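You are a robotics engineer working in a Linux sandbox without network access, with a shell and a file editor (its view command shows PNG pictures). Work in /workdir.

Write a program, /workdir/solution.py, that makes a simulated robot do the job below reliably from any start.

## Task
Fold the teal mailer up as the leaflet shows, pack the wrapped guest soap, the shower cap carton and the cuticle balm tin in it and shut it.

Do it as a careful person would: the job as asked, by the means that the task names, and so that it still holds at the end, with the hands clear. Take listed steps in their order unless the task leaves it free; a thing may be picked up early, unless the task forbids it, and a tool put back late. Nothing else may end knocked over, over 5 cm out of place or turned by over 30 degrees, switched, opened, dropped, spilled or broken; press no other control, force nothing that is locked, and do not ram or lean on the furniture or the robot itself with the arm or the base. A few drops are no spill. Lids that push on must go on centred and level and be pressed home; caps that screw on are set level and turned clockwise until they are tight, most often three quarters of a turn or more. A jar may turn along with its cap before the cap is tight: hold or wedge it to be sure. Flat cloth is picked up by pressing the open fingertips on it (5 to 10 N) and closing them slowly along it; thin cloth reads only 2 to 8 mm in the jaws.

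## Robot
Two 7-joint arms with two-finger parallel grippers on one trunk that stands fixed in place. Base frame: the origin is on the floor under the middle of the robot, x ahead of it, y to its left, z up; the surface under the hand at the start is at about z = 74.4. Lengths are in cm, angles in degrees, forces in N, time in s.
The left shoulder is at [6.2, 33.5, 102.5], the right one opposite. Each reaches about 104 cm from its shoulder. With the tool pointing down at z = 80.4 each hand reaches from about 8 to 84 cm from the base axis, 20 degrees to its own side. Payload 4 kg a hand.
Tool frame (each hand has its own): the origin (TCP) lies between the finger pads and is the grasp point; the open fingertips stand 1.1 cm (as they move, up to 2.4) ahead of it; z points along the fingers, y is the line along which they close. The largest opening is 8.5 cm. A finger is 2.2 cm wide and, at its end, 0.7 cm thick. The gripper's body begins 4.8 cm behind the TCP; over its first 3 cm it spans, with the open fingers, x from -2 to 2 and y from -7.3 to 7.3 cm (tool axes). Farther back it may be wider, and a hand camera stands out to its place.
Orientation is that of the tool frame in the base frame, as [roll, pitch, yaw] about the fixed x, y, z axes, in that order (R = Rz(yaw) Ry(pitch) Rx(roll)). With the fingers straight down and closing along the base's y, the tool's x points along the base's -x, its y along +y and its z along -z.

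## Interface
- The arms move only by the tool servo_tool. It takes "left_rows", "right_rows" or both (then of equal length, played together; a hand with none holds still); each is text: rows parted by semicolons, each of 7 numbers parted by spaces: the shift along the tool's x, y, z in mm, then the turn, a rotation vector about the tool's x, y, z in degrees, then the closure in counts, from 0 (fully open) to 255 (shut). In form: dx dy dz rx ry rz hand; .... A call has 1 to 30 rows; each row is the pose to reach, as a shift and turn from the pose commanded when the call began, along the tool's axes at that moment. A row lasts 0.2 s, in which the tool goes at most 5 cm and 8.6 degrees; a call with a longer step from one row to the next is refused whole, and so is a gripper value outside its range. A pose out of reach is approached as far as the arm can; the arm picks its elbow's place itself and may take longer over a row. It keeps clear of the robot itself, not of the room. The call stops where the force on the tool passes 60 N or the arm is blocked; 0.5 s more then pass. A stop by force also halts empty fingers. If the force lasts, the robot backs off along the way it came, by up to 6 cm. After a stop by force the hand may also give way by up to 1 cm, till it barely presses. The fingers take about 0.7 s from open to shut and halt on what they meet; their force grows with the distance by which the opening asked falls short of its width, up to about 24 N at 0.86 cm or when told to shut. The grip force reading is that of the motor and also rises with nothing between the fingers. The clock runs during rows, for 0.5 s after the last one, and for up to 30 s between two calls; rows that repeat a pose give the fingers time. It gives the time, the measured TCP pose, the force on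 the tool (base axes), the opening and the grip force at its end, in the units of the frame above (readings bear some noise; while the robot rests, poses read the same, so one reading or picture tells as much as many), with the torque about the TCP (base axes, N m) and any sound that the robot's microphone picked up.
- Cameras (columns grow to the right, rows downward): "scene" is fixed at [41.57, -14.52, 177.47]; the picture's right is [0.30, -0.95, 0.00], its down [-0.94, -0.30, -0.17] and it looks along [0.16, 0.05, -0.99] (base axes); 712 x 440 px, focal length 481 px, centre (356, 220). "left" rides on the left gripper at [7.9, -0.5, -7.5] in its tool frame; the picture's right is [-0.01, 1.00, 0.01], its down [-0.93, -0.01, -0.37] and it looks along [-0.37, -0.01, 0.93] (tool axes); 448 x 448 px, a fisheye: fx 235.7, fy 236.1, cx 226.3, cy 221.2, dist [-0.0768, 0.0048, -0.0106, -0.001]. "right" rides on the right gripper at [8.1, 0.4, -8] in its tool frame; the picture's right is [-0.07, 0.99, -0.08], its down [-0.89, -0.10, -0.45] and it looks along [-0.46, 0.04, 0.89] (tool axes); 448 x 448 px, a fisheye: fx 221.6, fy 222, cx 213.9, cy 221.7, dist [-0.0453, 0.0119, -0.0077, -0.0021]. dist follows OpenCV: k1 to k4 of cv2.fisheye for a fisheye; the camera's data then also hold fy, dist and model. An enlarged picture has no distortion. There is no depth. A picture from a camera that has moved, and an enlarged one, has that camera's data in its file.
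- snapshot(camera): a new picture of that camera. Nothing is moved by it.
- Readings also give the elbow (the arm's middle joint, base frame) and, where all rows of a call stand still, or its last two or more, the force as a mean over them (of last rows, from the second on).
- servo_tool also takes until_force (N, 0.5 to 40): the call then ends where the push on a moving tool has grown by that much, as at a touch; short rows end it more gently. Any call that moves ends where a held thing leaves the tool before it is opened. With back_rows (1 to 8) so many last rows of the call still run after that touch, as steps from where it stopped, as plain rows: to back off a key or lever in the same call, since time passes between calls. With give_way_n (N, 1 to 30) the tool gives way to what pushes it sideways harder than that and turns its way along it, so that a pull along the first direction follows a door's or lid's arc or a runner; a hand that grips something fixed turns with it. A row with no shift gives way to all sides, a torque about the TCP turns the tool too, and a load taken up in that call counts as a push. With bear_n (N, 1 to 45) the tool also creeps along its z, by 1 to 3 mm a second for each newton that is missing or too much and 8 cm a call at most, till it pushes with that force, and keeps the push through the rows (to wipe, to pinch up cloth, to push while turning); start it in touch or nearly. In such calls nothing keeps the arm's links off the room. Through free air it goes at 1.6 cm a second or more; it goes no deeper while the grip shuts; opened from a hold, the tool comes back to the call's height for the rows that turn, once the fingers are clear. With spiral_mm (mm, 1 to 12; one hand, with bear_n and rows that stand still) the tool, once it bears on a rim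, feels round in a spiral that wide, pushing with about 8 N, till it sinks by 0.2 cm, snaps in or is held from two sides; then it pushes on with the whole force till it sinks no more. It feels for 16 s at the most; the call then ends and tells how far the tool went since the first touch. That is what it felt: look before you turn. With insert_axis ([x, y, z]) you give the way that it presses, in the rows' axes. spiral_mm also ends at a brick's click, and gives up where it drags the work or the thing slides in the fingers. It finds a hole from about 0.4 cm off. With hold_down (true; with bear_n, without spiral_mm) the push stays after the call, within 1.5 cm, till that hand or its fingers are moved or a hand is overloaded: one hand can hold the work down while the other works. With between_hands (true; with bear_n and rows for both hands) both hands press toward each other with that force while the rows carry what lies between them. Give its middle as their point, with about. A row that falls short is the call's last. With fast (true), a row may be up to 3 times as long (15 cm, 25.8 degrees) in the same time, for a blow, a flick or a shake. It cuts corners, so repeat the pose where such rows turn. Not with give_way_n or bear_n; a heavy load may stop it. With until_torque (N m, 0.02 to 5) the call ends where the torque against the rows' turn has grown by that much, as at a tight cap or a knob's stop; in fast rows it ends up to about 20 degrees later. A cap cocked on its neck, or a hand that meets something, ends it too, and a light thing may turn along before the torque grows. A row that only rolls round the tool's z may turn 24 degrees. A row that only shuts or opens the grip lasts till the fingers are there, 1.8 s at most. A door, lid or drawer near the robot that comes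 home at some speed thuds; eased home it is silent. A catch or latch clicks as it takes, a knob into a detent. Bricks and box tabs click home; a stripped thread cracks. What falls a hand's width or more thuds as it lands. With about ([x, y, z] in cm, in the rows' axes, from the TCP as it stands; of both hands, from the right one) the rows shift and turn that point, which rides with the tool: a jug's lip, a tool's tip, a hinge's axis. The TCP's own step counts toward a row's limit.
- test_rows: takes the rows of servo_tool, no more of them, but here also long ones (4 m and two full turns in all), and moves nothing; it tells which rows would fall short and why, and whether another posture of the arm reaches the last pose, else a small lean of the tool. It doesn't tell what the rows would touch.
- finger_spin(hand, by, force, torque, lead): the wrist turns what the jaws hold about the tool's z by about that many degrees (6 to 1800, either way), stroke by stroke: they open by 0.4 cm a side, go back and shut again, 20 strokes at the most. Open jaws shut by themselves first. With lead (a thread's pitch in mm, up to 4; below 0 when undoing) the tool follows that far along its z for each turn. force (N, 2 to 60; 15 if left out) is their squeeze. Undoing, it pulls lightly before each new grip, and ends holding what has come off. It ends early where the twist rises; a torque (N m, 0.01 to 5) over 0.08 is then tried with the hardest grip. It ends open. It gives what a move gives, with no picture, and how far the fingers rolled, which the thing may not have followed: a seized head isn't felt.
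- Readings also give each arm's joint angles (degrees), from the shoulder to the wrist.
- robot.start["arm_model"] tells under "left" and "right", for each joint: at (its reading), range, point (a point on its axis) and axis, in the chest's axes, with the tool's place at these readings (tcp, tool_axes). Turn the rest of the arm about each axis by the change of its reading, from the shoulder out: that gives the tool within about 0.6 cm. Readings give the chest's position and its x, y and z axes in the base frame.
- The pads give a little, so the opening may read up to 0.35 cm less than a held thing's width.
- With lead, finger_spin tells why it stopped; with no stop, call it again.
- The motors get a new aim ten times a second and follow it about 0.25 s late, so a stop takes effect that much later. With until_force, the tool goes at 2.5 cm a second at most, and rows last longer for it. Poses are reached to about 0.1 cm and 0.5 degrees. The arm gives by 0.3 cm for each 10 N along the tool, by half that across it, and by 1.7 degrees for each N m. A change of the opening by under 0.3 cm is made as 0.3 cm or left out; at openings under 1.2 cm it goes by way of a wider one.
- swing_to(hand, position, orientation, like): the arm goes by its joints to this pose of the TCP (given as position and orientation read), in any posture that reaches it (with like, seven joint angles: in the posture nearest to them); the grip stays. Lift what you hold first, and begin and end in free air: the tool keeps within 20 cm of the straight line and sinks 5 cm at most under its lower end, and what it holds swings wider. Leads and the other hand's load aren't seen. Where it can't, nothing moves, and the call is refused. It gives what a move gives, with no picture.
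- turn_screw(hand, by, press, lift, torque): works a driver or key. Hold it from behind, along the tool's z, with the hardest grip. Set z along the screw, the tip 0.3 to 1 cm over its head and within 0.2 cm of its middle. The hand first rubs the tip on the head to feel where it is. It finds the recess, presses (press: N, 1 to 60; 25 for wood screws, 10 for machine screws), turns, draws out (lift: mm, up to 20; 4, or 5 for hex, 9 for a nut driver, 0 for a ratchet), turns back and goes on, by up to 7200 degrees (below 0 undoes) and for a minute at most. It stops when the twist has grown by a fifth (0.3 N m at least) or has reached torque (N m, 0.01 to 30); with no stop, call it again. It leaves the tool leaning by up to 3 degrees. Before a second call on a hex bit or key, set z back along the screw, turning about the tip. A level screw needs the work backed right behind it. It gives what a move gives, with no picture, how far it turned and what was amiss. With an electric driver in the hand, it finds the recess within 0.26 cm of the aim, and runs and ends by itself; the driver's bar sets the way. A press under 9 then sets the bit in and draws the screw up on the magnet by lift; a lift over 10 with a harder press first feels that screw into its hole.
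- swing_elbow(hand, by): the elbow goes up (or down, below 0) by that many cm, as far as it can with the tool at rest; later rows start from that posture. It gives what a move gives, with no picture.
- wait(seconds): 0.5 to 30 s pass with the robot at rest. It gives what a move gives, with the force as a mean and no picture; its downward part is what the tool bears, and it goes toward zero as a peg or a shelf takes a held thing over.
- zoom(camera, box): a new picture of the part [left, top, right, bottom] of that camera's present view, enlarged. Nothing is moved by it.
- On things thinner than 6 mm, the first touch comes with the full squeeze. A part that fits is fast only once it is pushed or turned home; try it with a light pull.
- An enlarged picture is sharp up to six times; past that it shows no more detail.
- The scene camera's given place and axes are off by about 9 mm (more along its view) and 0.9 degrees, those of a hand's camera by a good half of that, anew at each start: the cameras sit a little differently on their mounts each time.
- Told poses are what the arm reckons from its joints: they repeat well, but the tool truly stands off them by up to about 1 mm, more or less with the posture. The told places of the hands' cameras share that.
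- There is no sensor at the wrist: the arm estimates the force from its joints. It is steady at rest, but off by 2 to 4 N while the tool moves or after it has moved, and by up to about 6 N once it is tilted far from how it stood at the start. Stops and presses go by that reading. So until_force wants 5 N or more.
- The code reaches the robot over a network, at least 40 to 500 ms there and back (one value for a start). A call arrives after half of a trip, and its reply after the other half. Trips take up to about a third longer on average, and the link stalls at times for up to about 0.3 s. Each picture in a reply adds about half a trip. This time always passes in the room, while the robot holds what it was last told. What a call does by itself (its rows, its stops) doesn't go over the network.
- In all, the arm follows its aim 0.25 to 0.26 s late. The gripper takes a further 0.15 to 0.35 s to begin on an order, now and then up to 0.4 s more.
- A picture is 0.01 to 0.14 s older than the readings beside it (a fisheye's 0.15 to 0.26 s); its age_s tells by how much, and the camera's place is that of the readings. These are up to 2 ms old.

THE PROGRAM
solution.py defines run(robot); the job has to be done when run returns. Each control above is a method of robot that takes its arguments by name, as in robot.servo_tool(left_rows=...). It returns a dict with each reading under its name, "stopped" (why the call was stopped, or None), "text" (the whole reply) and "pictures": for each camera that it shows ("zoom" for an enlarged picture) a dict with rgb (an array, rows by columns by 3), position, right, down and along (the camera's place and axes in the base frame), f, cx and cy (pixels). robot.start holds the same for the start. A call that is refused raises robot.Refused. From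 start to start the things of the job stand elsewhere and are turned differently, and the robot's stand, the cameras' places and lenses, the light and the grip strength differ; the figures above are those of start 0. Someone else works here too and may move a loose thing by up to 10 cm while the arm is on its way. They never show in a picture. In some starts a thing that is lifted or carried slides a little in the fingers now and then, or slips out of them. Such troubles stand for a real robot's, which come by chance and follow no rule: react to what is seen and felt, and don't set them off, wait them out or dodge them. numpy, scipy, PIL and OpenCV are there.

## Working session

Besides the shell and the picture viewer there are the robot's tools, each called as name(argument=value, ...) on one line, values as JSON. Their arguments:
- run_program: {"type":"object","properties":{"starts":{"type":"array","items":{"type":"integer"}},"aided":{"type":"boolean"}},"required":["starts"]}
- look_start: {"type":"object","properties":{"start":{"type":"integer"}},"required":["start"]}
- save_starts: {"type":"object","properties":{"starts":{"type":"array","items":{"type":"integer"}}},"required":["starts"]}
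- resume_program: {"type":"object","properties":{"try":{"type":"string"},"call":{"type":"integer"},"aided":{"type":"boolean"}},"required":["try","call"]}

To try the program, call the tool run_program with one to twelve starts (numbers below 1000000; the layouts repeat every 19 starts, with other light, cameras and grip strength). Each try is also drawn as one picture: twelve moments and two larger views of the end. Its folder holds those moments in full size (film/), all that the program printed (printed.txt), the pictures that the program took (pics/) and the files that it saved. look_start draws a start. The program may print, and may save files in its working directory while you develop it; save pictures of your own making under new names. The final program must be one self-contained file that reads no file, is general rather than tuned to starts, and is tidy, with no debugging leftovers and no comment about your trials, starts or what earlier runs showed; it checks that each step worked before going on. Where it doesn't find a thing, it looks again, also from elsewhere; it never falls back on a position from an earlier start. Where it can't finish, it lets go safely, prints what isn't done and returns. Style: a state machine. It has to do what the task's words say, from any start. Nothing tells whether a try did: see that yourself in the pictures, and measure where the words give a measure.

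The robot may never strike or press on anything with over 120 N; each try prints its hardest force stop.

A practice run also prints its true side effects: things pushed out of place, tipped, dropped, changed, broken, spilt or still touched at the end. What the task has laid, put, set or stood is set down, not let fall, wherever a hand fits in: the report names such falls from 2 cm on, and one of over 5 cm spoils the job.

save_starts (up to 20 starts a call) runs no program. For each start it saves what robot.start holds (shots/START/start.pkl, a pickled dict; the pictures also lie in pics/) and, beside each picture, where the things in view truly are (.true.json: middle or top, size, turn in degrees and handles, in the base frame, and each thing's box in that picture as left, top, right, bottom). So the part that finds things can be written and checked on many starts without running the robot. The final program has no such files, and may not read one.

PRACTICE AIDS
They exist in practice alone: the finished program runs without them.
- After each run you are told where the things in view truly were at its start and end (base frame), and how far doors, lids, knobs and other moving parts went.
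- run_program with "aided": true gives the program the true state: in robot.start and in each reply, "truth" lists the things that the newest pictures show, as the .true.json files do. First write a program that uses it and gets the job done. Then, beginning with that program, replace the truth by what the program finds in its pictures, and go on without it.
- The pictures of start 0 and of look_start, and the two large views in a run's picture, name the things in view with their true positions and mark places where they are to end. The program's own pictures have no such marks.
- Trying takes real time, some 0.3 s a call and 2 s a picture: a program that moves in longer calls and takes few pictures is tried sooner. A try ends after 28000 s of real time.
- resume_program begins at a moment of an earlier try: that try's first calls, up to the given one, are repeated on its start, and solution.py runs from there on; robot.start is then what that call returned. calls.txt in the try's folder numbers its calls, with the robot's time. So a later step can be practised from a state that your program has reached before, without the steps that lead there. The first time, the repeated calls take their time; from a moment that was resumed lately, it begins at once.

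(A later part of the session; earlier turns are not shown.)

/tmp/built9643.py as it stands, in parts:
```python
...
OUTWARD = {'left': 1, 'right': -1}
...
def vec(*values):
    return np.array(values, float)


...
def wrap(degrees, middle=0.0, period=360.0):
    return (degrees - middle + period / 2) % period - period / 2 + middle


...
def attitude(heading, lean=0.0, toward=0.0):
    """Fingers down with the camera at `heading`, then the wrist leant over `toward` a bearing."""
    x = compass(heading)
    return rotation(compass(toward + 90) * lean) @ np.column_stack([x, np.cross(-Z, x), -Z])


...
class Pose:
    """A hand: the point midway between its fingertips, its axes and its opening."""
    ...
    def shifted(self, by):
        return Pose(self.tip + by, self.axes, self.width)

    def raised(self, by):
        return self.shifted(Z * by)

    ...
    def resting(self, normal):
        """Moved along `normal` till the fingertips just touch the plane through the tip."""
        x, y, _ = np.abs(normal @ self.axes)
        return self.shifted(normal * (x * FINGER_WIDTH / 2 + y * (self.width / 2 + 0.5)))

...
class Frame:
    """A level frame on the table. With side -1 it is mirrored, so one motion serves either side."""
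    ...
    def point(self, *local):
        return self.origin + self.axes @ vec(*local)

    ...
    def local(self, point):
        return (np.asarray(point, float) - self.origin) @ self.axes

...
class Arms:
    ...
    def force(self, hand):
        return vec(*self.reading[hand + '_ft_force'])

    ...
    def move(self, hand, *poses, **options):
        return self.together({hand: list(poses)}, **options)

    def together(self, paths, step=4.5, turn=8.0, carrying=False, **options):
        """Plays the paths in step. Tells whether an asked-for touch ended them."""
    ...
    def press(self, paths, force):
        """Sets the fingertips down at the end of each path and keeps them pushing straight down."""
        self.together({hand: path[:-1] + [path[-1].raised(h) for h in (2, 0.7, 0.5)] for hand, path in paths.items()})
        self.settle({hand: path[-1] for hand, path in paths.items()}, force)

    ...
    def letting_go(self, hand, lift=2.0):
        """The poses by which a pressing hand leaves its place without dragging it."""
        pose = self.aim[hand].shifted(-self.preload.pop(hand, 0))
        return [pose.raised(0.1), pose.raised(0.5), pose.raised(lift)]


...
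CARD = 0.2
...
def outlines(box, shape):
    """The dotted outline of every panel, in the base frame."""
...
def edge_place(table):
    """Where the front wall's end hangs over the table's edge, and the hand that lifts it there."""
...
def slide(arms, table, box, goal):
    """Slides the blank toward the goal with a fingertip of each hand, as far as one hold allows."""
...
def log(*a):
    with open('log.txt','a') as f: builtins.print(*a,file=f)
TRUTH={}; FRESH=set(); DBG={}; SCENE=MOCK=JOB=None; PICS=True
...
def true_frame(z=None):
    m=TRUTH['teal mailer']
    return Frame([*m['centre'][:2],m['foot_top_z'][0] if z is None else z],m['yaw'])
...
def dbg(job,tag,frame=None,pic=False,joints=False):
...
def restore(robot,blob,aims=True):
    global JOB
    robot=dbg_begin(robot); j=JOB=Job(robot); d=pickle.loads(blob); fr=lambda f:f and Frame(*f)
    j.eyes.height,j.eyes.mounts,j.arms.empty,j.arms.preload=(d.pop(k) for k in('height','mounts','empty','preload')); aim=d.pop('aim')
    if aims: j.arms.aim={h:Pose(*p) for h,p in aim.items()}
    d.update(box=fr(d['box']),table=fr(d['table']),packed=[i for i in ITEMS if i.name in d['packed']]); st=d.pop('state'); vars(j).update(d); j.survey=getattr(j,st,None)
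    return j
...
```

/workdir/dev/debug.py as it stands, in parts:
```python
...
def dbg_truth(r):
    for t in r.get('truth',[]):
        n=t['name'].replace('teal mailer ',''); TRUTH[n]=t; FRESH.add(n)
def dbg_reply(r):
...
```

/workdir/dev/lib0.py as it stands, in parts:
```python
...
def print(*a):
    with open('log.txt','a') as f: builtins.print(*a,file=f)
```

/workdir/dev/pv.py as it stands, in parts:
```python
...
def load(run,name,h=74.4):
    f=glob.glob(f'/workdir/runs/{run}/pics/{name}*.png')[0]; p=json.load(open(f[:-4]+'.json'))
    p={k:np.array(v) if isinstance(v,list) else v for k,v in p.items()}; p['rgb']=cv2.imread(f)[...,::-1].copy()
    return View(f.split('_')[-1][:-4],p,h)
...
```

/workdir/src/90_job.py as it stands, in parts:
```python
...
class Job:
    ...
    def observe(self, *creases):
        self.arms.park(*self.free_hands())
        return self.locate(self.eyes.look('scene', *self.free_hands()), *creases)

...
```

```bash
cd /workdir && awk '/^== raise_front/{p=1} /^== pack/{p=0} p' runs/049_start13/log.txt | cut -c1-250; grep -c slid runs/049_start13/log.txt; grep -c slid runs/04[589]*/log.txt | tr '\n' ' '
```

```text
== raise_front_wall #656 wide 54
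over #661 t=935 |l[0.9 2.9 0.6] F[ 1 -1 21] w7.23[-21 46 -24 117 -7 34 -51] |r[ 6.5 -12.9 0.7] F[ 0 -1 2] w0.00[ 29 56 -22 133 33 -41 26] |M[-0.2 -0.2 0.1] 0 0
up #663 t=941 |l[0.8 2.9 0.6] F[ 0 -1 21] w7.23[-21 46 -24 117 -7 34 -51] |r[ 7.1 -2.8 3.7] F[ 3 -1 2] w0.00[ 28 55 -32 115 36 -21 17] |M[-0.2 -0.2 0.1] 0 0 fw=134
  ! stopped in row 4 (left hand): the held thing left the tool; the commanded pose is now the measured one
free #666 t=948 |l[0.9 2.9 8.6] F[ 0 0 -2] w7.01 |r[ 5.9 -12. 9. ] F[0 1 1] w0.00 |M[-0.2 -0.2 0.1] 0 0 fw=67
== raise_back_wall #666 wide 18
fit #673 t=961 r=1541 [37.1 21.2 73.8] -30.6 match 0.80 front=67 |M[ 0.1 -0.3 0.1] 0.6 fw=67
back over #681 t=982 |l[-6.4 20.5 0.3] F[ 1 -1 13] w0.00 |r[ 4.2 14.3 10.7] F[-5 0 6] w0.19 |M[0.2 9.9 3.8] 1 140 fw=-50 low=-1 rlw=1 row=-1
back up #684 t=990 |l[-28. 10.1 12.1] F[ 2 0 -1] w0.00 |r[ 4.2 -6.7 3.4] F[-1 -1 5] w0.19 |M[0.2 0.2 0.2] 0 0 bw=56 fw=69 row=1
fit #690 t=998 r=1639 [51.2 -0.2 73.8] -89.7 match 0.75 back=57 |M[-0.1 -0.4 0.1] -0.3 bw=55 fw=85 rlw=1 row=1
== turn_ears_in #694 wide 55
behind #696 t=1015 |l[-4.1 -5.7 3.4] F[ 1 -1 0] w0.19 |r[12. 9.7 1.4] F[-2 0 2] w0.00 |M[-0.2 -0.1 0.2] 0 0 bw=55 fw=90 rlw=1 row=1
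back ear #697 t=1019 |l[-4.2 -5.7 3.4] F[ 1 0 -1] w0.19 |r[5.4 7.1 2.3] F[-2 -2 4] w0.00 |M[-0.2 -0.1 0.2] 0 0 bw=32 fw=89 rbe=172 rlw=1 row=1
front ear #699 t=1026 |l[-4.1 -5.7 3.4] F[ 0 -1 -1] w0.19 |r[ 5.6 -3.9 2.8] F[1 0 1] w0.00 |M[-0.1 -0.1 0.2] 0 0 bw=44 fw=90 rbe=88 rfe=172 row=1
ears #700 t=1028 |l[-4.1 -5.7 3.4] F[ 1 0 -1] w0.19 |r[14.5 -3.5 10.3] F[ 0 -1 1] w0.00 |M[-0.1 -0.1 0.2] 0 0 bw=44 fw=90 rbe=88 rfe=87 row=1
fit #705 t=1033 r=1737 [51.1 8.2 73.8] -90.4 match 0.76 back=43 |M[ 0.1 -0.2 0.2] 0.4 bw=44 fw=89 rbe=88 rfe=87 row=1
== turn_ears_in #709 wide 55
behind #711 t=1049 |l[12.2 11.2 1.4] F[-1 0 -1] w0.00 |r[-4.2 -5.7 3.3] F[3 0 3] w0.19 |M[-0.1 -0.2 0.2] 0 0 bw=45 fw=90 rbe=88 rfe=87 row=1
back ear #712 t=1053 |l[5.5 7.4 2.3] F[ 0 -1 -1] w0.00 |r[-4.2 -5.7 3.3] F[ 2 -1 3] w0.19 |M[-0.1 -0.1 0.2] 0 1 bw=28 fw=89 lbe=172 rfe=87
front ear #714 t=1060 |l[ 5.8 -3.7 2.7] F[ 0 0 -2] w0.00 |r[-4.2 -5.8 3.3] F[2 0 2] w0.19 |M[-0.1 -0.2 0.2] 0 0 bw=42 fw=90 lbe=88 lfe=168 rbe=88 rfe=87
ears #715 t=1062 |l[14.6 -3.5 10.3] F[-1 0 -2] w0.00 |r[-4.2 -5.7 3.3] F[2 1 2] w0.19 |M[-0.1 -0.2 0.2] 0 0 bw=42 fw=90 lbe=88 lfe=86 rbe=88 rfe=87
fit #720 t=1068 r=1833 [51.2 -8.3 73.8] -89.4 match 0.81 back=43 |M[-0.2 -0.4 0.2] -0.6 bw=42 fw=90 lbe=88 lfe=86 rbe=88 rfe=87
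== bend_side_up #720 wide 50
under #723 t=1077 |l[17.4 -0.5 6.1] F[ 1 -2 -1] w0.00[ -18 60 -17 132 -120 56 121] |r[-5.7 -6.8 4.7] F[-2 -3 1] w0.19[-32 53 -30 136 65 -30 42] |M[-1.7 0.1 2. ] -4 9 fw=67 lbe=88 lfe=86 liw=47 low=-33 lwt=33 rbe=88 rfe=87 row=9
raised #724 t=1080 |l[10.2 -0.5 9.2] F[-1 -1 -2] w0.00 |r[-4.1 -6.6 3.4] F[2 0 5] w0.19 |M[-0.2 0.2 0.4] -1 1 fw=70 lbe=88 lfe=86 liw=19 low=1 lwt=12 rbe=88 rfe=87
fit #731 t=1094 r=1912 [51.3 -8.3 73.8] -88.9 match 0.79 left outer=18 right outer=-5 back=48 |M[-0.3 -0.4 0.2] -1.1 bw=47 fw=90 lbe=88 lfe=86 rbe=88 rfe=87
SETBACK the side has not stayed up #732 t=1092 |l[-37.3 -4. 25.6] F[ 2 0 -2] w0.00[-56 37 -75 93 16 71 52] |r[ 3.9 -5.7 3.3] F[-1 -1 3] w0.19[-28 55 -55 115 36 25 48] |M[-0.3 -0.1 0.2] 0 0 bw=47 fw=90 lbe=88 lfe=86 rbe=88 rfe=87
== bend_side_up #732 wide 52
under #735 t=1104 |l[17.2 -0.5 6.2] F[-2 -1 -2] w0.00[ -18 60 -17 132 -120 57 122] |r[-5.5 -6.8 4.8] F[ 2 -2 3] w0.19[-34 54 -32 136 66 -29 43] |M[-0.6 -0.2 3.4] 0 20 fw=70 lbe=88 lfe=86 liw=19 low=-6 lwt=12 rbe=88 rfe=87 row=20
raised #736 t=1107 |l[10.2 -0.5 9.4] F[-1 0 -1] w0.00 |r[-4.2 -6.8 3.1] F[ 0 -2 5] w0.19 |M[-0.1 -0.1 0.2] 0 0 fw=70 lbe=88 lfe=86 liw=34 low=67 lwt=24 rbe=88 rfe=87 row=6
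fit #743 t=1120 r=1989 [51.3 -8.1 73.8] -89.8 match 0.75 left outer=49 right outer=2 back=49 |M[-0.1 -0.4 0.2] -0.2 bw=48 fw=90 lbe=88 lfe=86 low=30 rbe=88 rfe=87 row=6
== stand_walls_up #747 wide 55
upright #750 t=1140 |l[-4.2 -5.6 3.4] F[-2 -1 -2] w0.19[ -2 54 -48 105 35 21 32] |r[8.4 1.5 6.8] F[ 2 -2 3] w8.50[-33 68 -27 96 -49 58 149] |M[-0.1 0. 0.2] 0 0 fw=90 lbe=88 lfe=86 low=30 l=1 rbe=88 rfe=87 rlw=7 row=6
held #751 t=1141 |l[-4.2 -5.6 3.3] F[-1 0 -2] w0.19 |r[8.3 1.5 6.4] F[ 2 -1 11] w8.50 |M[-0.1 0. 0.2] 0 0 bw=90 fw=90 lbe=88 lfe=86 low=29 rbe=88 rfe=88 rlw=4 row=6
== roll_side_in #756 wide 55
raised #757 t=1151 |l[10.1 -0.5 9.4] F[-1 -1 -1] w0.00 |r[-8.3 1.5 6.3] F[-1 0 10] w8.50 |M[ 0.2 -0.1 0.1] 1 0 lbe=89 lfe=89 liw=26 low=75 lwt=19 rbe=88 rfe=87 rlw=4 row=6
rolled #758 t=1158 |l[ 8.9 -0.4 3.7] F[ 2 -3 2] w1.73 |r[-8.3 1.5 6.3] F[-2 0 10] w8.50 |M[ 0.1 -0.1 0.1] 1 0 lbe=90 lfe=90 liw=110 low=90 lwt=49 rbe=88 rfe=87 rlw=3 row=6
closed #760 t=1162 |l[9.5 1.5 1.3] F[ 2 -2 -2] w0.64 |r[-8.3 1.5 6.3] F[-1 -1 10] w8.50 |M[ 0.1 -0.1 0.2] 0 0 lbe=90 lfe=90 liw=128 low=90 lwt=52 rbe=88 rfe=86 rlw=4 row=6
seated #762 t=1166 |l[9.2 2.1 1.6] F[-1 -2 7] w0.64 |r[-8.2 1.5 6.5] F[ 0 -1 2] w8.50 |M[-0.1 0.3 0.5] -1 3 lbe=90 lfe=90 liw=122 low=90 lwt=58 rbe=88 rfe=85 rlw=2 row=6
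seated #763 t=1167 |l[9.2 2.1 1.5] F[-2 -2 9] w0.64 |r[-8.2 1.5 6.5] F[ 0 -1 2] w8.50 |M[-0.1 0.3 0.5] -1 3 lbe=90 lfe=90 liw=113 low=90 lwt=68 rbe=88 rfe=85 rlw=3 row=6
seated #764 t=1168 |l[9.2 2.1 1.4] F[-2 -1 11] w0.64 |r[-8.2 1.5 6.5] F[-1 -1 3] w8.50 |M[-0.1 0.3 0.5] -1 2 lbe=90 lfe=90 liw=93 low=90 lwt=87 rbe=88 rfe=84 rlw=3 row=6
  ! heard: click, click
seated #765 t=1169 |l[9.2 2.1 1.3] F[-2 -2 14] w0.67 |r[-8.3 1.5 6.5] F[-1 -1 3] w8.50 |M[-0.1 0.3 0.4] -1 2 lbe=90 lfe=90 liw=92 low=90 lwt=88 rbe=88 rfe=84 rlw=4 row=6
side #766 t=1174 |l[21.9 -3. 12.1] F[-3 0 -1] w3.55 |r[-8.2 1.5 6.2] F[1 0 8] w8.50 |M[-0. 0.1 0.2] 0 1 bw=90 fw=91 lwt=87 l=1 rbe=88 rfe=83 rlw=4 row=5
== end_bracing #766 wide 55
fit #771 t=1182 r=2131 [51.3 -8.2 73.8] -89.7 match 0.82 |M[-0.3 -0.3 0.2] -0.3 bw=90 fw=91 lwt=87 l=1 rbe=88 rfe=82 rlw=5 row=5
tipped #773 t=1189 |l[-4.2 -5.6 3.4] F[2 2 1] w0.19 |r[10.4 11.2 11. ] F[ 0 -3 2] w8.50 |M[-0.3 0. 0.3] 1 1 bw=86 fw=90 lbe=90 lfe=90 liw=92 low=90 lwt=87 l=-5 rbe=88 rlw=-9
== bend_side_up #775 wide 56
under #778 t=1200 |l[-5.7 -5.9 5.1] F[ 0 -1 3] w0.19[-49 72 -67 120 42 20 61] |r[17.1 -0.6 6.2] F[ 0 -1 4] w0.00[ -18 60 -17 132 -119 56 121] |M[-1.1 -0.1 4. ] 0 21 bw=87 fw=90 lbe=90 lfe=90 liw=92 low=90 lwt=87 rfe=81 row=4
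raised #779 t=1203 |l[-4.2 -6. 3.4] F[1 0 3] w0.19 |r[10.1 -0.6 9.3] F[-1 -2 1] w0.00 |M[-0.3 -0.1 0.6] 0 3 fw=88 lfe=90 liw=92 low=90 lwt=87 rbe=89 rfe=89 riw=5 rlw=-1 row=85 rwt=5
fit #786 t=1216 r=2228 [51.4 8.4 73.8] -91.6 match 0.66 right outer=41 |M[ 0.1 -0.5 0.2] 1.6 bw=87 fw=90 lbe=90 lfe=90 liw=92 low=90 lwt=87 l=-1 rbe=88 rfe=87
== roll_side_in #786 wide 55
raised #787 t=1221 |l[-3.8 -5.7 3.4] F[ 2 -1 3] w0.19 |r[10.1 -0.6 9.2] F[-1 0 3] w0.00 |M[ 0.1 -0.1 0.2] 0 1 fw=90 lfe=90 liw=92 low=90 lwt=87 rbe=89 rfe=90 riw=2 rlw=-1 row=89 rwt=3
rolled #788 t=1228 |l[-3.8 -5.7 3.4] F[ 0 -3 1] w0.19 |r[ 8.8 -0.7 3.3] F[-1 -1 3] w1.89 |M[ 0. -0.1 0.2] 0 0 fw=90 lbe=90 lfe=90 liw=92 low=90 lwt=87 rbe=90 rfe=90 riw=54 row=90 rwt=103
closed #790 t=1232 |l[-3.7 -5.6 3.4] F[ 1 -1 2] w0.19 |r[9.4 1.5 1.3] F[-2 -3 6] w0.64 |M[ 0. -0. 0.2] 0 0 fw=90 lbe=90 lfe=90 liw=92 low=90 lwt=87 rbe=90 rfe=90 riw=107 row=90 rwt=73
  ! heard: click, click
seated #792 t=1236 |l[-3.8 -5.6 3.4] F[-1 -1 2] w0.19 |r[9.3 1.9 1.3] F[ 0 -2 5] w0.64 |M[-0.1 0. 0.1] 0 0 fw=90 lbe=90 lfe=90 liw=92 low=90 lwt=87 rbe=90 rfe=90 riw=92 row=90 rwt=88
side #793 t=1240 |l[-3.7 -5.7 3.4] F[1 0 0] w0.19 |r[22. -3.1 11.9] F[-2 -2 2] w3.55 |M[ 0.1 -0.1 0.2] 0 0 bw=89 fw=90 lbe=90 lfe=90 liw=92 low=90 lwt=87 l=-1 rfe=90 riw=92
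67
runs/045_start0/log.txt:3 runs/045_start10/log.txt:3 runs/045_start4/log.txt:3 runs/045_start5/log.txt:5 runs/045_start6/log.txt:3 runs/045_start8/log.txt:5 runs/048_start1/log.txt:9 runs/048_start11/log.txt:5 runs/048_start12/log.txt:3 runs/048_start6/log.txt:3 runs/048_start7/log.txt:3 runs/048_start9/log.txt:9 runs/049_start11/log.txt:5 runs/049_start12/log.txt:3 runs/049_start13/log.txt:67 runs/049_start14/log.txt:13 runs/049_start15/log.txt:9 runs/049_start16/log.txt:3 
```

View /workdir/runs/049_start13/film.png

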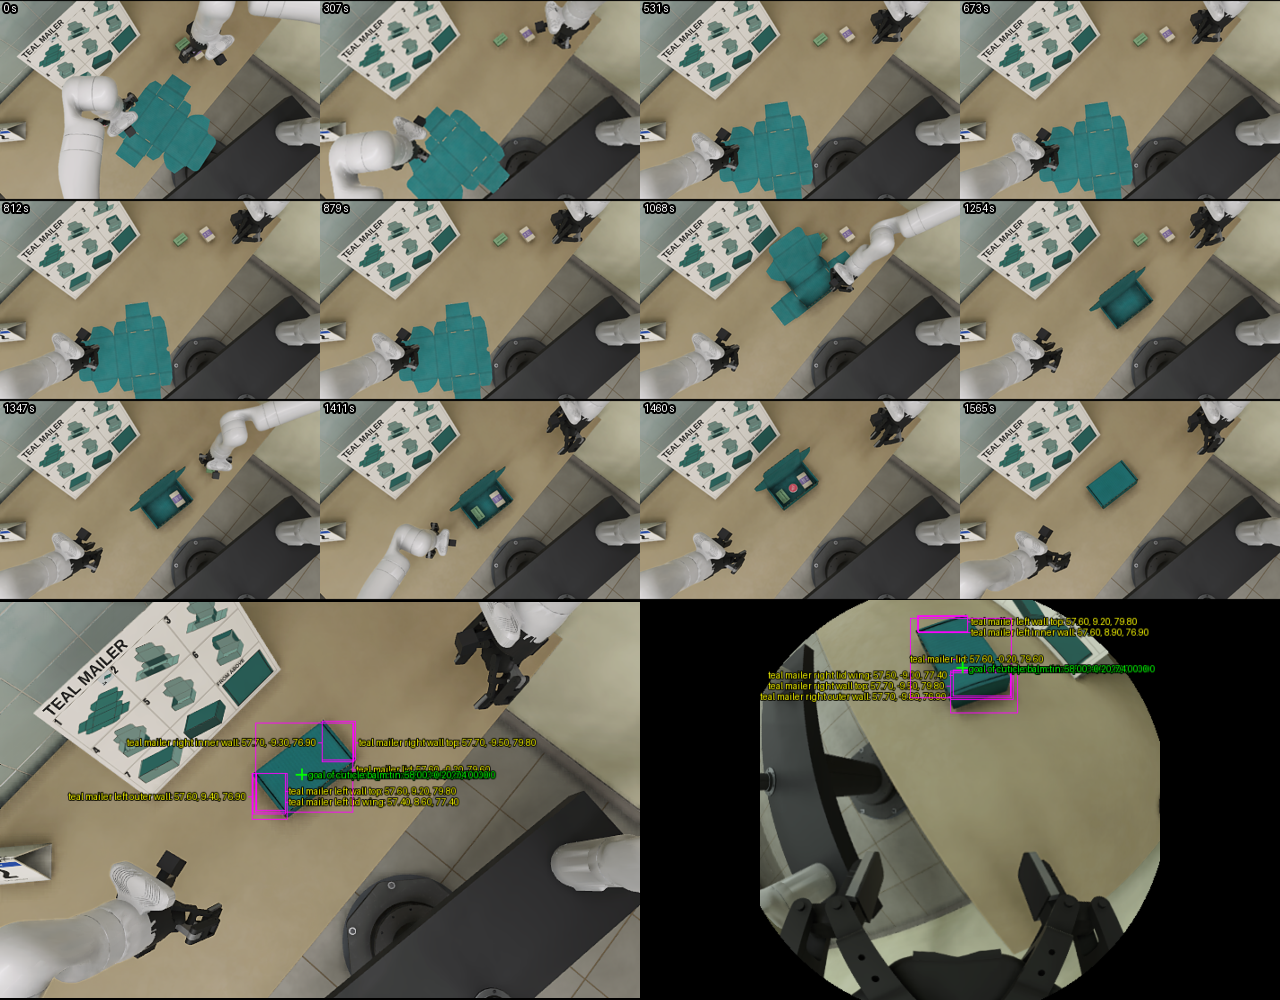

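```bash
cd /workdir && grep -E "^slid " runs/049_start13/log.txt | head -12 | cut -c1-170; grep -E "^slid " runs/049_start1[45]/log.txt runs/048_start[19]/log.txt | cut -c1-190; cat > dev/e1.py <<'E'
PICS=False
def run(robot):
    j=restore(robot,BLOB); a=j.arms; j.observe(); goal,_=edge_place(j.table); log(goal.origin,goal.yaw,j.table.origin,j.table.yaw)
    box=j.box
    def trial(tag,hand,u,v,force,shift,lean=0,width=0,toward=0,heading=None):
        F=true_frame(j.eyes.height); p=Pose(F.point(u,v,CARD),attitude(-25*OUTWARD[hand] if heading is None else heading,lean,toward),width)
        if lean: p=p.resting(Z)
        a.press({hand:[p.raised(5),p]},force); f0=a.force(hand); c0=vec(*TRUTH['teal mailer']['centre']); q0=true_frame().point(u,v,0)
        o=''
        for k in range(2):
            a.move(hand,a.aim[hand].shifted(vec(*shift,0)/2),step=1); o+=' F%s moved%s'%(a.force(hand)-f0,(true_frame().point(u,v,0)-q0)[:2])
        a.move(hand,*a.letting_go(hand,4)); log(tag,f0,o,'after',(true_frame().point(u,v,0)-q0)[:2])
    trial('vert8','right',7,2.5,8,(3,0))
    trial('vert8 back','right',7,2.5,8,(-3,0))
    trial('vert4','right',7,2.5,4,(0,-3))
    trial('vert16','right',7,2.5,16,(0,3))
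    trial('open8','right',7,2.5,8,(0,-3),width=6)
    trial('lean x','right',7,2.5,8,(0,3),lean=20,toward=205)
    trial('lean y','right',7,2.5,8,(0,-3),lean=20,toward=-65)
    trial('vert8','right',7,2.5,8,(0,3))
E
dev/R 049_start13 262 e1.py
```

```text
slid #102 t=154 |l[ 9.8 19.5 10.3] F[ 0 -1 -2] w0.00 |r[ 1.9 -4.7 10.2] F[0 0 3] w0.00 |M[10.2 0.4 0.2] 137 0
slid #118 t=178 |l[10.7 18.7 10.2] F[ 0 -1 -3] w0.00 |r[ 1.4 -5.1 10.1] F[0 0 0] w0.00 |M[8.2 2.3 0.2] 121 0
slid #135 t=201 |l[ 7.1 20.9 10.1] F[-2 0 -2] w0.00 |r[ 3.5 -4.6 10.3] F[2 0 2] w0.00 |M[8.4 3.2 0.2] 109 0
slid #152 t=227 |l[10.5 18.8 10.2] F[-1 -1 -1] w0.00 |r[ 1.9 -5.3 10.3] F[-2 2 0] w0.00 |M[6.8 1.1 0.2] 83 0
slid #168 t=250 |l[-4.9 15.4 10.2] F[ 0 -2 -1] w0.00 |r[ 1.7 -5.4 10.4] F[-2 -2 0] w0.00 |M[3.8 1.8 0.2] 63 0
slid #186 t=277 |l[ 9.2 23.2 10.2] F[ 0 -1 -2] w0.00 |r[-0.4 -2.4 10.1] F[-1 0 2] w0.00 |M[2.5 0.6 0.2] 52 0
slid #204 t=304 |l[ 8.6 23.2 10.2] F[-1 0 -2] w0.00 |r[ 6.3 -3.2 10.2] F[ 0 1 -1] w0.00 |M[ 3.1 -0.3 0.2] 42 0
slid #220 t=327 |l[ 1.4 24.2 10.3] F[ 0 -2 -2] w0.00 |r[ 6.4 -2.9 10.4] F[-1 1 1] w0.00 |M[ 3.3 -0.5 0.2] 20 0
slid #239 t=352 |l[-6.3 19.1 10.1] F[ 1 0 -3] w0.00 |r[ 6.5 -2.7 10.2] F[-3 -2 2] w0.00 |M[2.7 0. 0.2] 11 0
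slid #255 t=376 |l[-6.5 18.8 10.2] F[0 0 0] w0.00 |r[ 6.8 -2.7 9.9] F[1 1 2] w0.00 |M[2.1 0.2 0.2] 6 0
slid #272 t=399 |l[-6.7 19.3 10.2] F[ 0 -1 -3] w0.00 |r[ 6.7 -3. 10.1] F[ 0 -1 2] w0.00 |M[1.9 0.4 0.2] 5 0
slid #289 t=424 |l[-6.8 14.1 10.1] F[ 0 -1 -1] w0.00 |r[12.8 -3.3 10.1] F[0 0 0] w0.00 |M[1.8 0.3 0.2] 4 0
runs/049_start14/log.txt:slid #112 t=190 |l[ 0.6 2.6 10.2] F[-1 0 -4] w0.00 |r[-0.7 25. 10.2] F[ 1 2 -1] w0.00 |M[-5.6 0.5 0.1] -80 0
runs/049_start14/log.txt:slid #129 t=217 |l[-5.8 -3.3 10.2] F[-1 -1 -3] w0.00 |r[-8.9 18. 10.1] F[ 1 2 -2] w0.00 |M[-4.9 -1.5 0.1] -52 0
runs/049_start14/log.txt:slid #146 t=244 |l[-12. -3.4 10.3] F[-1 -2 -3] w0.00 |r[-2. 24.1 10.2] F[ 0 0 -1] w0.00 |M[-5.1 -1.5 0.1] -26 0
runs/049_start14/log.txt:slid #163 t=269 |l[-6.8 -2.8 10.2] F[ 1 -1 -3] w0.00 |r[ 6.4 19.4 10.3] F[ 1 2 -2] w0.00 |M[-3.3 -0.5 0.1] -18 0
runs/049_start14/log.txt:slid #183 t=297 |l[-6.5 -2.8 10.3] F[ 0 -2 -3] w0.00 |r[ 6.9 19.1 10.3] F[ 1 1 -2] w0.00 |M[-1.7 -0.1 0.1] -6 0
runs/049_start14/log.txt:slid #200 t=324 |l[-13.1 -2.4 10. ] F[ 0 -1 -2] w0.00 |r[ 6.8 13.9 10.2] F[ 1 1 -1] w0.00 |M[-0.4 -0.1 0.1] -1 0
runs/049_start15/log.txt:slid #81 t=160 |l[ 1.1 -3.2 10.2] F[-2 -1 -1] w0.00 |r[-8.3 19.7 10.3] F[0 1 0] w0.00 |M[-3.9 4.6 0.2] -93 0
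runs/049_start15/log.txt:slid #98 t=190 |l[ 1.4 -2.4 10.3] F[ 0 2 -1] w0.00 |r[-9.3 17.5 10.2] F[0 1 0] w0.00 |M[0.7 0.4 0.2] -42 0
runs/049_start15/log.txt:slid #114 t=218 |l[-6.7 -2.9 10.3] F[ 0 -1 -1] w0.00 |r[-1.7 23.8 10.2] F[ 0 0 -1] w0.00 |M[-0.3 -0.8 0.2] -13 0
runs/049_start15/log.txt:slid #130 t=244 |l[-6.7 -2.5 10.3] F[-1 -1 -2] w0.00 |r[ 6.6 19.1 10.2] F[0 0 0] w0.00 |M[-0.2 -0.2 0.2] -2 0
runs/048_start1/log.txt:slid #121 t=190 |l[ 1.3 -2.3 10.2] F[-1 -1 2] w0.00 |r[-1.1 24. 10.3] F[0 2 0] w0.00 |M[-3. -1.2 0.2] -18 0
runs/048_start1/log.txt:slid #137 t=211 |l[-6.9 -2.3 10.4] F[-2 -2 1] w0.00 |r[ 6.6 19.3 10.3] F[-1 4 -1] w0.00 |M[-2.3 -0.4 0.2] -11 0
runs/048_start1/log.txt:slid #153 t=234 |l[-6.8 -2.7 10.3] F[ 0 -3 1] w0.00 |r[ 7. 19.1 10.4] F[-1 3 0] w0.00 |M[-1.9 -0. 0.2] -6 0
runs/048_start1/log.txt:slid #170 t=258 |l[-6.8 -2.8 10.2] F[ 0 -1 0] w0.00 |r[ 6.6 19.2 10.2] F[ 0 3 -1] w0.00 |M[-1.7 -0. 0.2] -4 0
runs/048_start9/log.txt:slid #79 t=140 |l[ 9.7 22.4 10.2] F[0 1 0] w0.00 |r[-0.8 2.4 10.1] F[0 2 0] w0.00 |M[4.2 2.1 0.1] 65 0
runs/048_start9/log.txt:slid #95 t=166 |l[ 2.4 24. 10.3] F[ 0 0 -1] w0.00 |r[-0.9 -2.4 10.4] F[0 3 0] w0.00 |M[-0.1 0.6 0.1] 39 0
runs/048_start9/log.txt:slid #112 t=193 |l[-5.6 24.3 10.2] F[ 1 0 -1] w0.00 |r[ 6.3 -3.2 10.1] F[-1 1 0] w0.00 |M[ 0.6 -0.6 0.1] 11 0
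runs/048_start9/log.txt:slid #129 t=218 |l[-6.6 19.1 10.2] F[2 0 0] w0.00 |r[ 6.8 -2.5 10.3] F[1 1 0] w0.00 |M[ 0.2 -0.3 0.1] 2 0
```

resume_program(try="049_start13", call=262, aided=true)

```text
start 13: the program ran to its end; ended at 453 s after 58 calls; force stops 0; side effects: none; picture: runs/050_start13/film.png
truly, at the start (base frame, cm): teal mailer middle [45.4, 8.3, 73.9], turned 107.0 degrees; wrapped guest soap middle [57.8, -25.5, 74.8], turned 178.0 degrees; teal mailer inside top [45.0, 8.2, 74.0], turned 107.0 degrees; shower cap carton middle [64.7, -23.1, 74.7], turned 91.0 degrees; cuticle balm tin middle [57.5, 25.7, 74.7], turned 90.0 degrees; teal mailer right front ear middle [49.9, 22.0, 73.9], turned to -0.0 degrees (shut 90.0, open 0.0); teal mailer front wall middle [53.5, 10.8, 73.9], turned to 0.0 degrees (shut 90.0, open 0.0); teal mailer right outer wall middle [41.8, 20.2, 73.9], turned to -0.0 degrees (shut 90.0, open 0.0); teal mailer left inner wall middle [50.9, -9.6, 73.9], turned to -0.0 degrees (shut 90.0, open 0.0); teal mailer right wall top middle [40.8, 23.2, 73.9], turned to -0.0 degrees (shut 90.0, open 0.0); teal mailer left wall top middle [50.0, -6.6, 73.9], turned to -0.0 degrees (shut 90.0, open 0.0); teal mailer right inner wall middle [39.9, 26.2, 73.9], turned to 0.0 degrees (shut 90.0, open 0.0); teal mailer left outer wall middle [49.1, -3.7, 73.9], turned to -0.0 degrees (shut 90.0, open 0.0); teal mailer right back ear middle [34.0, 17.1, 73.9], turned to -0.0 degrees (shut 90.0, open 0.0); teal mailer left front ear middle [56.9, -0.5, 73.9], turned to -0.0 degrees (shut 90.0, open 0.0); teal mailer back wall middle [37.3, 5.8, 73.9], turned to -0.0 degrees (shut 90.0, open 0.0)
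truly, at the end (base frame, cm): teal mailer middle [37.4, 21.2, 74.0], turned -27.0 degrees; wrapped guest soap middle [61.4, -35.1, 74.8], turned 178.0 degrees; teal mailer inside top [37.6, 21.6, 74.1], turned -27.0 degrees; shower cap carton middle [67.0, -23.7, 74.7], turned 92.0 degrees; cuticle balm tin middle [55.5, 45.7, 74.7], turned 91.0 degrees; teal mailer right outer wall middle [48.6, 15.5, 74.0], turned to 0.0 degrees (shut 90.0, open 0.0); teal mailer right back ear middle [51.8, 23.2, 74.0], turned to 0.1 degrees (shut 90.0, open 0.0); teal mailer back wall middle [41.3, 28.8, 74.0], turned to -0.0 degrees (shut 90.0, open 0.0); teal mailer right wall top middle [51.3, 14.0, 74.0], turned to -0.1 degrees (shut 90.0, open 0.0); teal mailer right front ear middle [44.1, 8.4, 74.0], turned to 0.1 degrees (shut 90.0, open 0.0); teal mailer right inner wall middle [54.1, 12.6, 74.0], turned to 0.1 degrees (shut 90.0, open 0.0); teal mailer front wall middle [33.6, 13.7, 74.0], turned to 0.1 degrees (shut 90.0, open 0.0); teal mailer right lid wing middle [55.0, 31.3, 74.0], turned to 0.1 degrees (shut 90.0, open 0.0); teal mailer lid middle [45.2, 36.2, 73.9], turned to 0.0 degrees (shut 90.0, open 0.0); teal mailer left back ear middle [30.8, 34.0, 74.0], turned to 0.1 degrees (shut 90.0, open 0.0); teal mailer left outer wall middle [26.3, 26.9, 74.0], turned to 0.1 degrees (shut 90.0, open 0.0)
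truly, parts that move: teal mailer right front ear turns from 90 (shut) to 0 (open) degrees: -0 at the start, -0 to 0.1 on the way, 0.1 at the end; teal mailer front wall turns from 90 (shut) to 0 (open) degrees: 0 at the start, 0 to 0.1 on the way, 0.1 at the end; teal mailer right outer wall turns from 90 (shut) to 0 (open) degrees: -0 at the start, -0 to -0 on the way, 0 at the end; teal mailer left inner wall turns from 90 (shut) to 0 (open) degrees: -0 at the start, -0 to -0 on the way, 0 at the end; teal mailer right wall top turns from 90 (shut) to 0 (open) degrees: -0 at the start, -0.1 to -0 on the way, -0.1 at the end; teal mailer left wall top turns from 90 (shut) to 0 (open) degrees: -0 at the start, -0.6 to -0 on the way, -0.6 at the end; teal mailer right inner wall turns from 90 (shut) to 0 (open) degrees: 0 at the start, 0 to 0.1 on the way, 0.1 at the end; teal mailer left outer wall turns from 90 (shut) to 0 (open) degrees: -0 at the start, -0.1 to 0.3 on the way, 0.1 at the end
```

```bash
cd /workdir && dev/L | cut -c1-200
```

```text
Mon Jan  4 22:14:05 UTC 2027
fit #5 t=386 r=3 [37.4 20.4 73.8] -26.7 match 0.74 |M[ 0.1 -0.1 0.2] -0.3
[35.6 21.2 73.8] -33 [31.9  0.  73.8] 12
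vert8 [-0.6  0.7  8.8]  F[-3.   0.2 -2.6] moved[1.  0.1] F[-3.5  0.  -2.7] moved[2.2 0. ] after [2.3 0. ]
vert8 back [-2.1 -1.2  9.9]  F[ 4.2  1.8 -0.7] moved[-1.1  0.1] F[ 5.6  1.  -1. ] moved[-2.4 -0. ] after [-2.4 -0. ]
vert4 [1.  1.8 4.9]  F[-1.   0.4 -0.1] moved[ 0.  -0.9] F[-3.3  0.7  0.9] moved[-0. -2.] after [-0.1 -2.1]
vert16 [-0.3 -0.8 14. ]  F[-0.7 -5.1  1. ] moved[0.3 1.2] F[ 0.1 -4.7  0.3] moved[0.2 2.6] after [0.2 2.7]
open8 [-2.2  0.1  7.6]  F[ 1.8  3.3 -3.2] moved[-0.1 -0.9] F[ 1.6  4.2 -1.6] moved[-0.1 -2.1] after [-0.2 -2.3]
lean x [-2.2  0.1  7.9]  F[-0.2 -3.1  1. ] moved[0.1 1.2] F[ 0.9 -4.1  1.2] moved[0.2 2.5] after [0.1 2.6]
lean y [-0.8  0.4  9.9]  F[0.3 4.6 0.6] moved[-0.1 -1.1] F[-0.2  4.7 -1.9] moved[-0.1 -2.4] after [-0.1 -2.7]
vert8 [-0.2 -0.1  7.8]  F[-0.4 -4.6  1.7] moved[0.1 1. ] F[ 0.6 -2.4  0.6] moved[0.1 2.4] after [0.  2.4]
```

```bash
cd /workdir && cat > dev/e1.py <<'E'
PICS=False
def run(robot):
    j=restore(robot,BLOB); a=j.arms; j.observe(); goal,_=edge_place(j.table)
    tog=a.together
    def t(paths,**k):
        r=tog(paths,**k); dbg(j,'n%d'%len(list(paths.values())[0]),goal); return r
    a.together=t
    slide(a,j.table,j.box,goal)
    a.together=tog
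    def trial(tag,spots,force,shift,step):
        F=true_frame(j.eyes.height); P={h:Pose(F.point(*s,CARD),attitude(-25*OUTWARD[h])) for h,s in spots.items()}
        a.press({h:[p.raised(5),p] for h,p in P.items()},force); f0={h:a.force(h) for h in P}; q=lambda h:true_frame().point(*spots[h],0); q0={h:q(h) for h in P}
        a.together({h:[a.aim[h].shifted(vec(*shift,0))] for h in P},step=step)
        log(tag,*['%s F%s moved%s'%(f0[h],a.force(h)-f0[h],(q(h)-q0[h])[:2]) for h in P]); a.together({h:a.letting_go(h,4) for h in P})
    both={'left':(-7,19),'right':(7,-2.5)}
    trial('left',{'left':(-7,19)},8,(-2,0),.4)
    trial('right',{'right':(7,-2.5)},8,(-2,0),.4)
    trial('both slow',both,8,(2,0),.4)
    trial('both fast',both,8,(-2,0),2.5)
    trial('both hard',both,16,(2,0),.4)
    trial('both hard',both,16,(-2,0),.4)
E
dev/R 049_start13 262 e1.py
```

```text
(no output)
```

resume_program(try="049_start13", call=262, aided=true)

```text
start 13: the program ran to its end; ended at 442 s after 44 calls; force stops 0; side effects: none; picture: runs/051_start13/film.png
truly, at the start (base frame, cm): teal mailer middle [45.4, 8.3, 73.9], turned 107.0 degrees; wrapped guest soap middle [57.8, -25.5, 74.8], turned 178.0 degrees; teal mailer inside top [45.0, 8.2, 74.0], turned 107.0 degrees; shower cap carton middle [64.7, -23.1, 74.7], turned 91.0 degrees; cuticle balm tin middle [57.5, 25.7, 74.7], turned 90.0 degrees; teal mailer right front ear middle [49.9, 22.0, 73.9], turned to -0.0 degrees (shut 90.0, open 0.0); teal mailer front wall middle [53.5, 10.8, 73.9], turned to 0.0 degrees (shut 90.0, open 0.0); teal mailer right outer wall middle [41.8, 20.2, 73.9], turned to -0.0 degrees (shut 90.0, open 0.0); teal mailer left inner wall middle [50.9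, -9.6, 73.9], turned to -0.0 degrees (shut 90.0, open 0.0); teal mailer right wall top middle [40.8, 23.2, 73.9], turned to -0.0 degrees (shut 90.0, open 0.0); teal mailer left wall top middle [50.0, -6.6, 73.9], turned to -0.0 degrees (shut 90.0, open 0.0); teal mailer right inner wall middle [39.9, 26.2, 73.9], turned to 0.0 degrees (shut 90.0, open 0.0); teal mailer left outer wall middle [49.1, -3.7, 73.9], turned to -0.0 degrees (shut 90.0, open 0.0); teal mailer right back ear middle [34.0, 17.1, 73.9], turned to -0.0 degrees (shut 90.0, open 0.0); teal mailer left front ear middle [56.9, -0.5, 73.9], turned to -0.0 degrees (shut 90.0, open 0.0); teal mailer back wall middle [37.3, 5.8, 73.9], turned to -0.0 degrees (shut 90.0, open 0.0)
truly, at the end (base frame, cm): teal mailer middle [37.5, 20.5, 74.0], turned -27.0 degrees; wrapped guest soap middle [61.4, -35.1, 74.8], turned 178.0 degrees; teal mailer inside top [37.7, 20.9, 74.1], turned -27.0 degrees; shower cap carton middle [67.0, -23.7, 74.7], turned 92.0 degrees; cuticle balm tin middle [55.4, 45.6, 74.7], turned 91.0 degrees; teal mailer left lid wing middle [35.5, 40.7, 74.0], turned to 0.1 degrees (shut 90.0, open 0.0); teal mailer right outer wall middle [48.6, 14.9, 74.0], turned to 0.0 degrees (shut 90.0, open 0.0); teal mailer lid middle [45.1, 35.6, 74.0], turned to -0.0 degrees (shut 90.0, open 0.0); teal mailer right front ear middle [44.3, 7.7, 74.0], turned to 0.1 degrees (shut 90.0, open 0.0); teal mailer front wall middle [33.7, 13.0, 74.0], turned to 0.1 degrees (shut 90.0, open 0.0); teal mailer tuck flap middle [48.8, 42.8, 74.0], turned to 0.1 degrees (shut 90.0, open 0.0); teal mailer right wall top middle [51.4, 13.4, 74.0], turned to -0.1 degrees (shut 90.0, open 0.0); teal mailer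 left back ear middle [30.7, 33.3, 74.0], turned to 0.1 degrees (shut 90.0, open 0.0); teal mailer right back ear middle [51.8, 22.6, 74.0], turned to 0.1 degrees (shut 90.0, open 0.0); teal mailer right inner wall middle [54.2, 12.1, 74.0], turned to 0.1 degrees (shut 90.0, open 0.0); teal mailer back wall middle [41.3, 28.1, 74.0], turned to -0.0 degrees (shut 90.0, open 0.0)
truly, parts that move: teal mailer right front ear turns from 90 (shut) to 0 (open) degrees: -0 at the start, -0 to 0.1 on the way, 0.1 at the end; teal mailer front wall turns from 90 (shut) to 0 (open) degrees: 0 at the start, 0 to 0.1 on the way, 0.1 at the end; teal mailer right outer wall turns from 90 (shut) to 0 (open) degrees: -0 at the start, -0 to -0 on the way, 0 at the end; teal mailer left inner wall turns from 90 (shut) to 0 (open) degrees: -0 at the start, -0 to -0 on the way, -0 at the end; teal mailer right wall top turns from 90 (shut) to 0 (open) degrees: -0 at the start, -0.1 to -0 on the way, -0.1 at the end; teal mailer left wall top turns from 90 (shut) to 0 (open) degrees: -0 at the start, -0 to -0 on the way, -0 at the end; teal mailer right inner wall turns from 90 (shut) to 0 (open) degrees: 0 at the start, 0 to 0.1 on the way, 0.1 at the end; teal mailer left outer wall turns from 90 (shut) to 0 (open) degrees: -0 at the start, -0 to 0.1 on the way, 0.1 at the end
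```

```bash
cd /workdir && dev/L | cut -c1-200
```

```text
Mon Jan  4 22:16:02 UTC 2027
fit #5 t=386 r=3 [37.5 20.4 73.8] -26.6 match 0.74 |M[ 0.1 -0.1 0.2] -0.4
n4 #6 t=391 |l[-6.9 18.5 0.7] F[-1 -2 -1] w0.00 |r[ 9.1 -1.6 0.6] F[0 1 1] w0.00 |M[2.1 0.2 0.2] 6 0
n1 #7 t=392 |l[-7. 18.5 0.2] F[-1 -1 4] w0.00 |r[ 9.1 -1.6 0.2] F[-1 0 6] w0.00 |M[2.1 0.2 0.1] 6 0
n1 #8 t=393 |l[-7. 18.5 0.2] F[-2 -1 6] w0.00 |r[ 9.1 -1.6 0.2] F[0 0 9] w0.00 |M[2.1 0.2 0.1] 6 0
n8 #9 t=395 |l[-7. 19. 0.2] F[-4 -6 9] w0.00 |r[ 6.9 -2.5 0.2] F[2 2 8] w0.00 |M[1.9 0.5 0.2] 5 0
n3 #10 t=397 |l[-6.7 19.3 10.3] F[ 0 -2 -1] w0.00 |r[ 6.7 -2.9 10.1] F[-1 1 0] w0.00 |M[1.9 0.4 0.2] 5 0
slid #10 t=397 |l[-6.7 19.3 10.3] F[ 0 -2 -1] w0.00 |r[ 6.7 -2.9 10.1] F[-1 1 0] w0.00 |M[1.9 0.4 0.2] 5 0
left [-2.1  0.2  5.8] F[ 5.5 -0.5  1.4] moved[-0.4  0.1]
right [0.  0.7 9.5] F[ 3.2 -0.2 -2.6] moved[-0.1  0. ]
both slow [-0.7 -1.1  5.3] F[-3.9  0.6  1. ] moved[1.6 0.1] [-1.  -0.8  9. ] F[-5.4  0.9  0.4] moved[1.6 0.1]
both fast [-0.8  0.2  5.7] F[ 3.  -0.5 -2.1] moved[-1.5  0.1] [-1.8  0.1 10. ] F[3.4 0.8 1.6] moved[-1.5  0.1]
both hard [-1.1 -1.4 16.1] F[-9.3  2.   0.6] moved[1.4 0.1] [-0.9 -0.6 17. ] F[-6.   0.7  0.1] moved[1.4 0.1]
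both hard [ 0.1 -0.5 13.6] F[ 3.7 -2.9 -3.2] moved[-1.4 -0.1] [-1.2 -2.3 16.4] F[ 6.6  2.5 -1.5] moved[-1.4 -0.1]
```

```bash
cd /workdir && dev/B nopic.py && cat > /tmp/t.py <<'E'
import sys; sys.path.insert(0,'/workdir/dev')
from pv import *
import os
for f in sorted(glob.glob('/workdir/runs/04[2-9]*/states.pkl')):
    D=[pickle.loads(b) for b in pickle.load(open(f,'rb')).values()]; o=[]
    for d in [d for d in D if d['state'] in('slide_to_edge','raise_front_wall')][:11]:
        P=np.vstack(outlines(Frame(*d['box']),{})); o.append('%.1f,%.0f'%tuple(P[P[:,0].argmin()][:2]))
    if o: print(f.split('/')[-2],'h %.1f'%d['height'],np.round(d['table'][0][0]),d['table'][1],' | '.join(o))
E
python3 /tmp/t.py
```

```text
042_start0 h 74.3 35.0 -6 33.3,2 | 20.8,-25 | 20.8,-25
042_start10 h 74.0 45.0 -10 37.9,-32 | 31.3,-13 | 31.3,-13
042_start2 h 73.0 38.0 8 43.6,-15 | 22.2,7 | 23.9,21 | 21.1,9 | 20.8,9 | 23.2,16 | 24.3,19 | 24.3,19
042_start3 h 74.9 30.0 0 32.2,-17 | 18.1,34 | 18.1,34
042_start5 h 74.9 44.0 -9 40.9,-15 | 32.9,-15 | 30.4,-14 | 30.4,-14
042_start8 h 74.0 28.0 -12 24.8,-20 | 10.4,-32 | 10.4,-32
045_start0 h 74.3 35.0 -5 33.3,2 | 21.2,-25 | 21.2,-25
045_start10 h 74.0 45.0 -9 37.7,-33 | 31.5,-14 | 31.5,-14
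045_start4 h 73.1 36.0 6 37.8,9 | 22.6,24 | 22.7,24
045_start5 h 74.9 44.0 -9 41.0,-15 | 33.6,-15 | 30.8,-14 | 30.7,-14
045_start6 h 73.5 39.0 -1 42.7,2 | 26.7,-24 | 26.7,-24
045_start8 h 74.0 28.0 -12 24.8,-20 | 11.4,-33 | 10.7,-30 | 10.7,-30
048_start1 h 73.6 33.0 -14 30.7,-2 | 15.9,-17 | 16.0,-21 | 16.0,-23 | 16.0,-24 | 16.0,-24
048_start11 h 73.5 34.0 9 32.2,19 | 21.4,28 | 18.4,28 | 18.3,28
048_start12 h 74.2 33.0 -10 29.9,-8 | 17.6,-30 | 17.5,-30
048_start6 h 73.5 39.0 -1 42.7,2 | 26.5,-24 | 26.5,-24
048_start7 h 73.9 42.0 -14 45.2,-26 | 26.7,-12 | 26.7,-12
048_start9 h 73.5 37.0 11 34.0,11 | 25.2,21 | 21.0,15 | 21.2,15 | 21.9,18 | 21.9,18
049_start11 h 73.5 34.0 8 32.2,19 | 21.9,28 | 19.0,28 | 19.0,28
049_start12 h 74.2 33.0 -10 29.8,-8 | 17.2,-30 | 17.2,-30
049_start13 h 73.8 32.0 12 17.2,6 | 16.2,15 | 16.2,13 | 16.2,20 | 16.4,30 | 17.8,31 | 16.0,18 | 16.0,21 | 16.1,19 | 16.1,23 | 16.0,26
049_start14 h 73.1 28.0 -2 34.9,-5 | 16.6,-25 | 15.8,-19 | 16.0,-18 | 15.9,-23 | 16.4,-29 | 16.2,-32 | 16.2,-32
049_start15 h 74.6 43.0 -11 31.3,-11 | 28.2,-14 | 27.2,-8 | 27.4,-8 | 28.7,-12 | 28.7,-12
049_start16 h 74.5 36.0 -8 31.9,-25 | 21.5,-27 | 21.5,-27
```

```bash
cd /workdir && cat > /tmp/t.py <<'E'
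import sys; sys.path.insert(0,'/workdir/dev')
from pv import *
for f in sorted(glob.glob('/workdir/runs/04[2-9]_start8/states.pkl')+glob.glob('/workdir/runs/049_start1[34]/states.pkl')):
    D=[pickle.loads(b) for b in pickle.load(open(f,'rb')).values()]; o=[]
    for d in [d for d in D if d['state'] in('slide_to_edge','raise_front_wall')][-3:]:
        P=np.vstack([np.linspace(a,b,10) for p in outlines(Frame(*d['box']),{}) for a,b in zip(p,np.roll(p,1,0))]); Q=P[P[:,0]<16.2]
        g=edge_place(Frame(*d['table']))[0]
        if len(Q): o.append('%.1f (min x %.1f) off %s %.0f'%(abs(Q[:,1]).min(),P[:,0].min(),g.local(d['box'][0])[:2],wrap(d['box'][1]-g.yaw)))
    print(f.split('/')[-2],o)
E
python3 /tmp/t.py; H=500 dev/P 049_start13 '^01[2389]_' ":2"
```

```text
042_start8 ['20.2 (min x 10.4) off [1.1 0.7] 3', '20.2 (min x 10.4) off [1.1 0.7] 3']
045_start8 ['21.9 (min x 11.4) off [0.8 1.7] 5', '19.0 (min x 10.7) off [-0.   0.1] 0', '19.0 (min x 10.7) off [-0.   0.1] 0']
049_start13 ['27.5 (min x 16.1) off [1.4 0.7] 3', '27.5 (min x 16.0) off [1.4 0.6] 3', '27.5 (min x 16.0) off [1.3 0.6] 3']
049_start14 []
```

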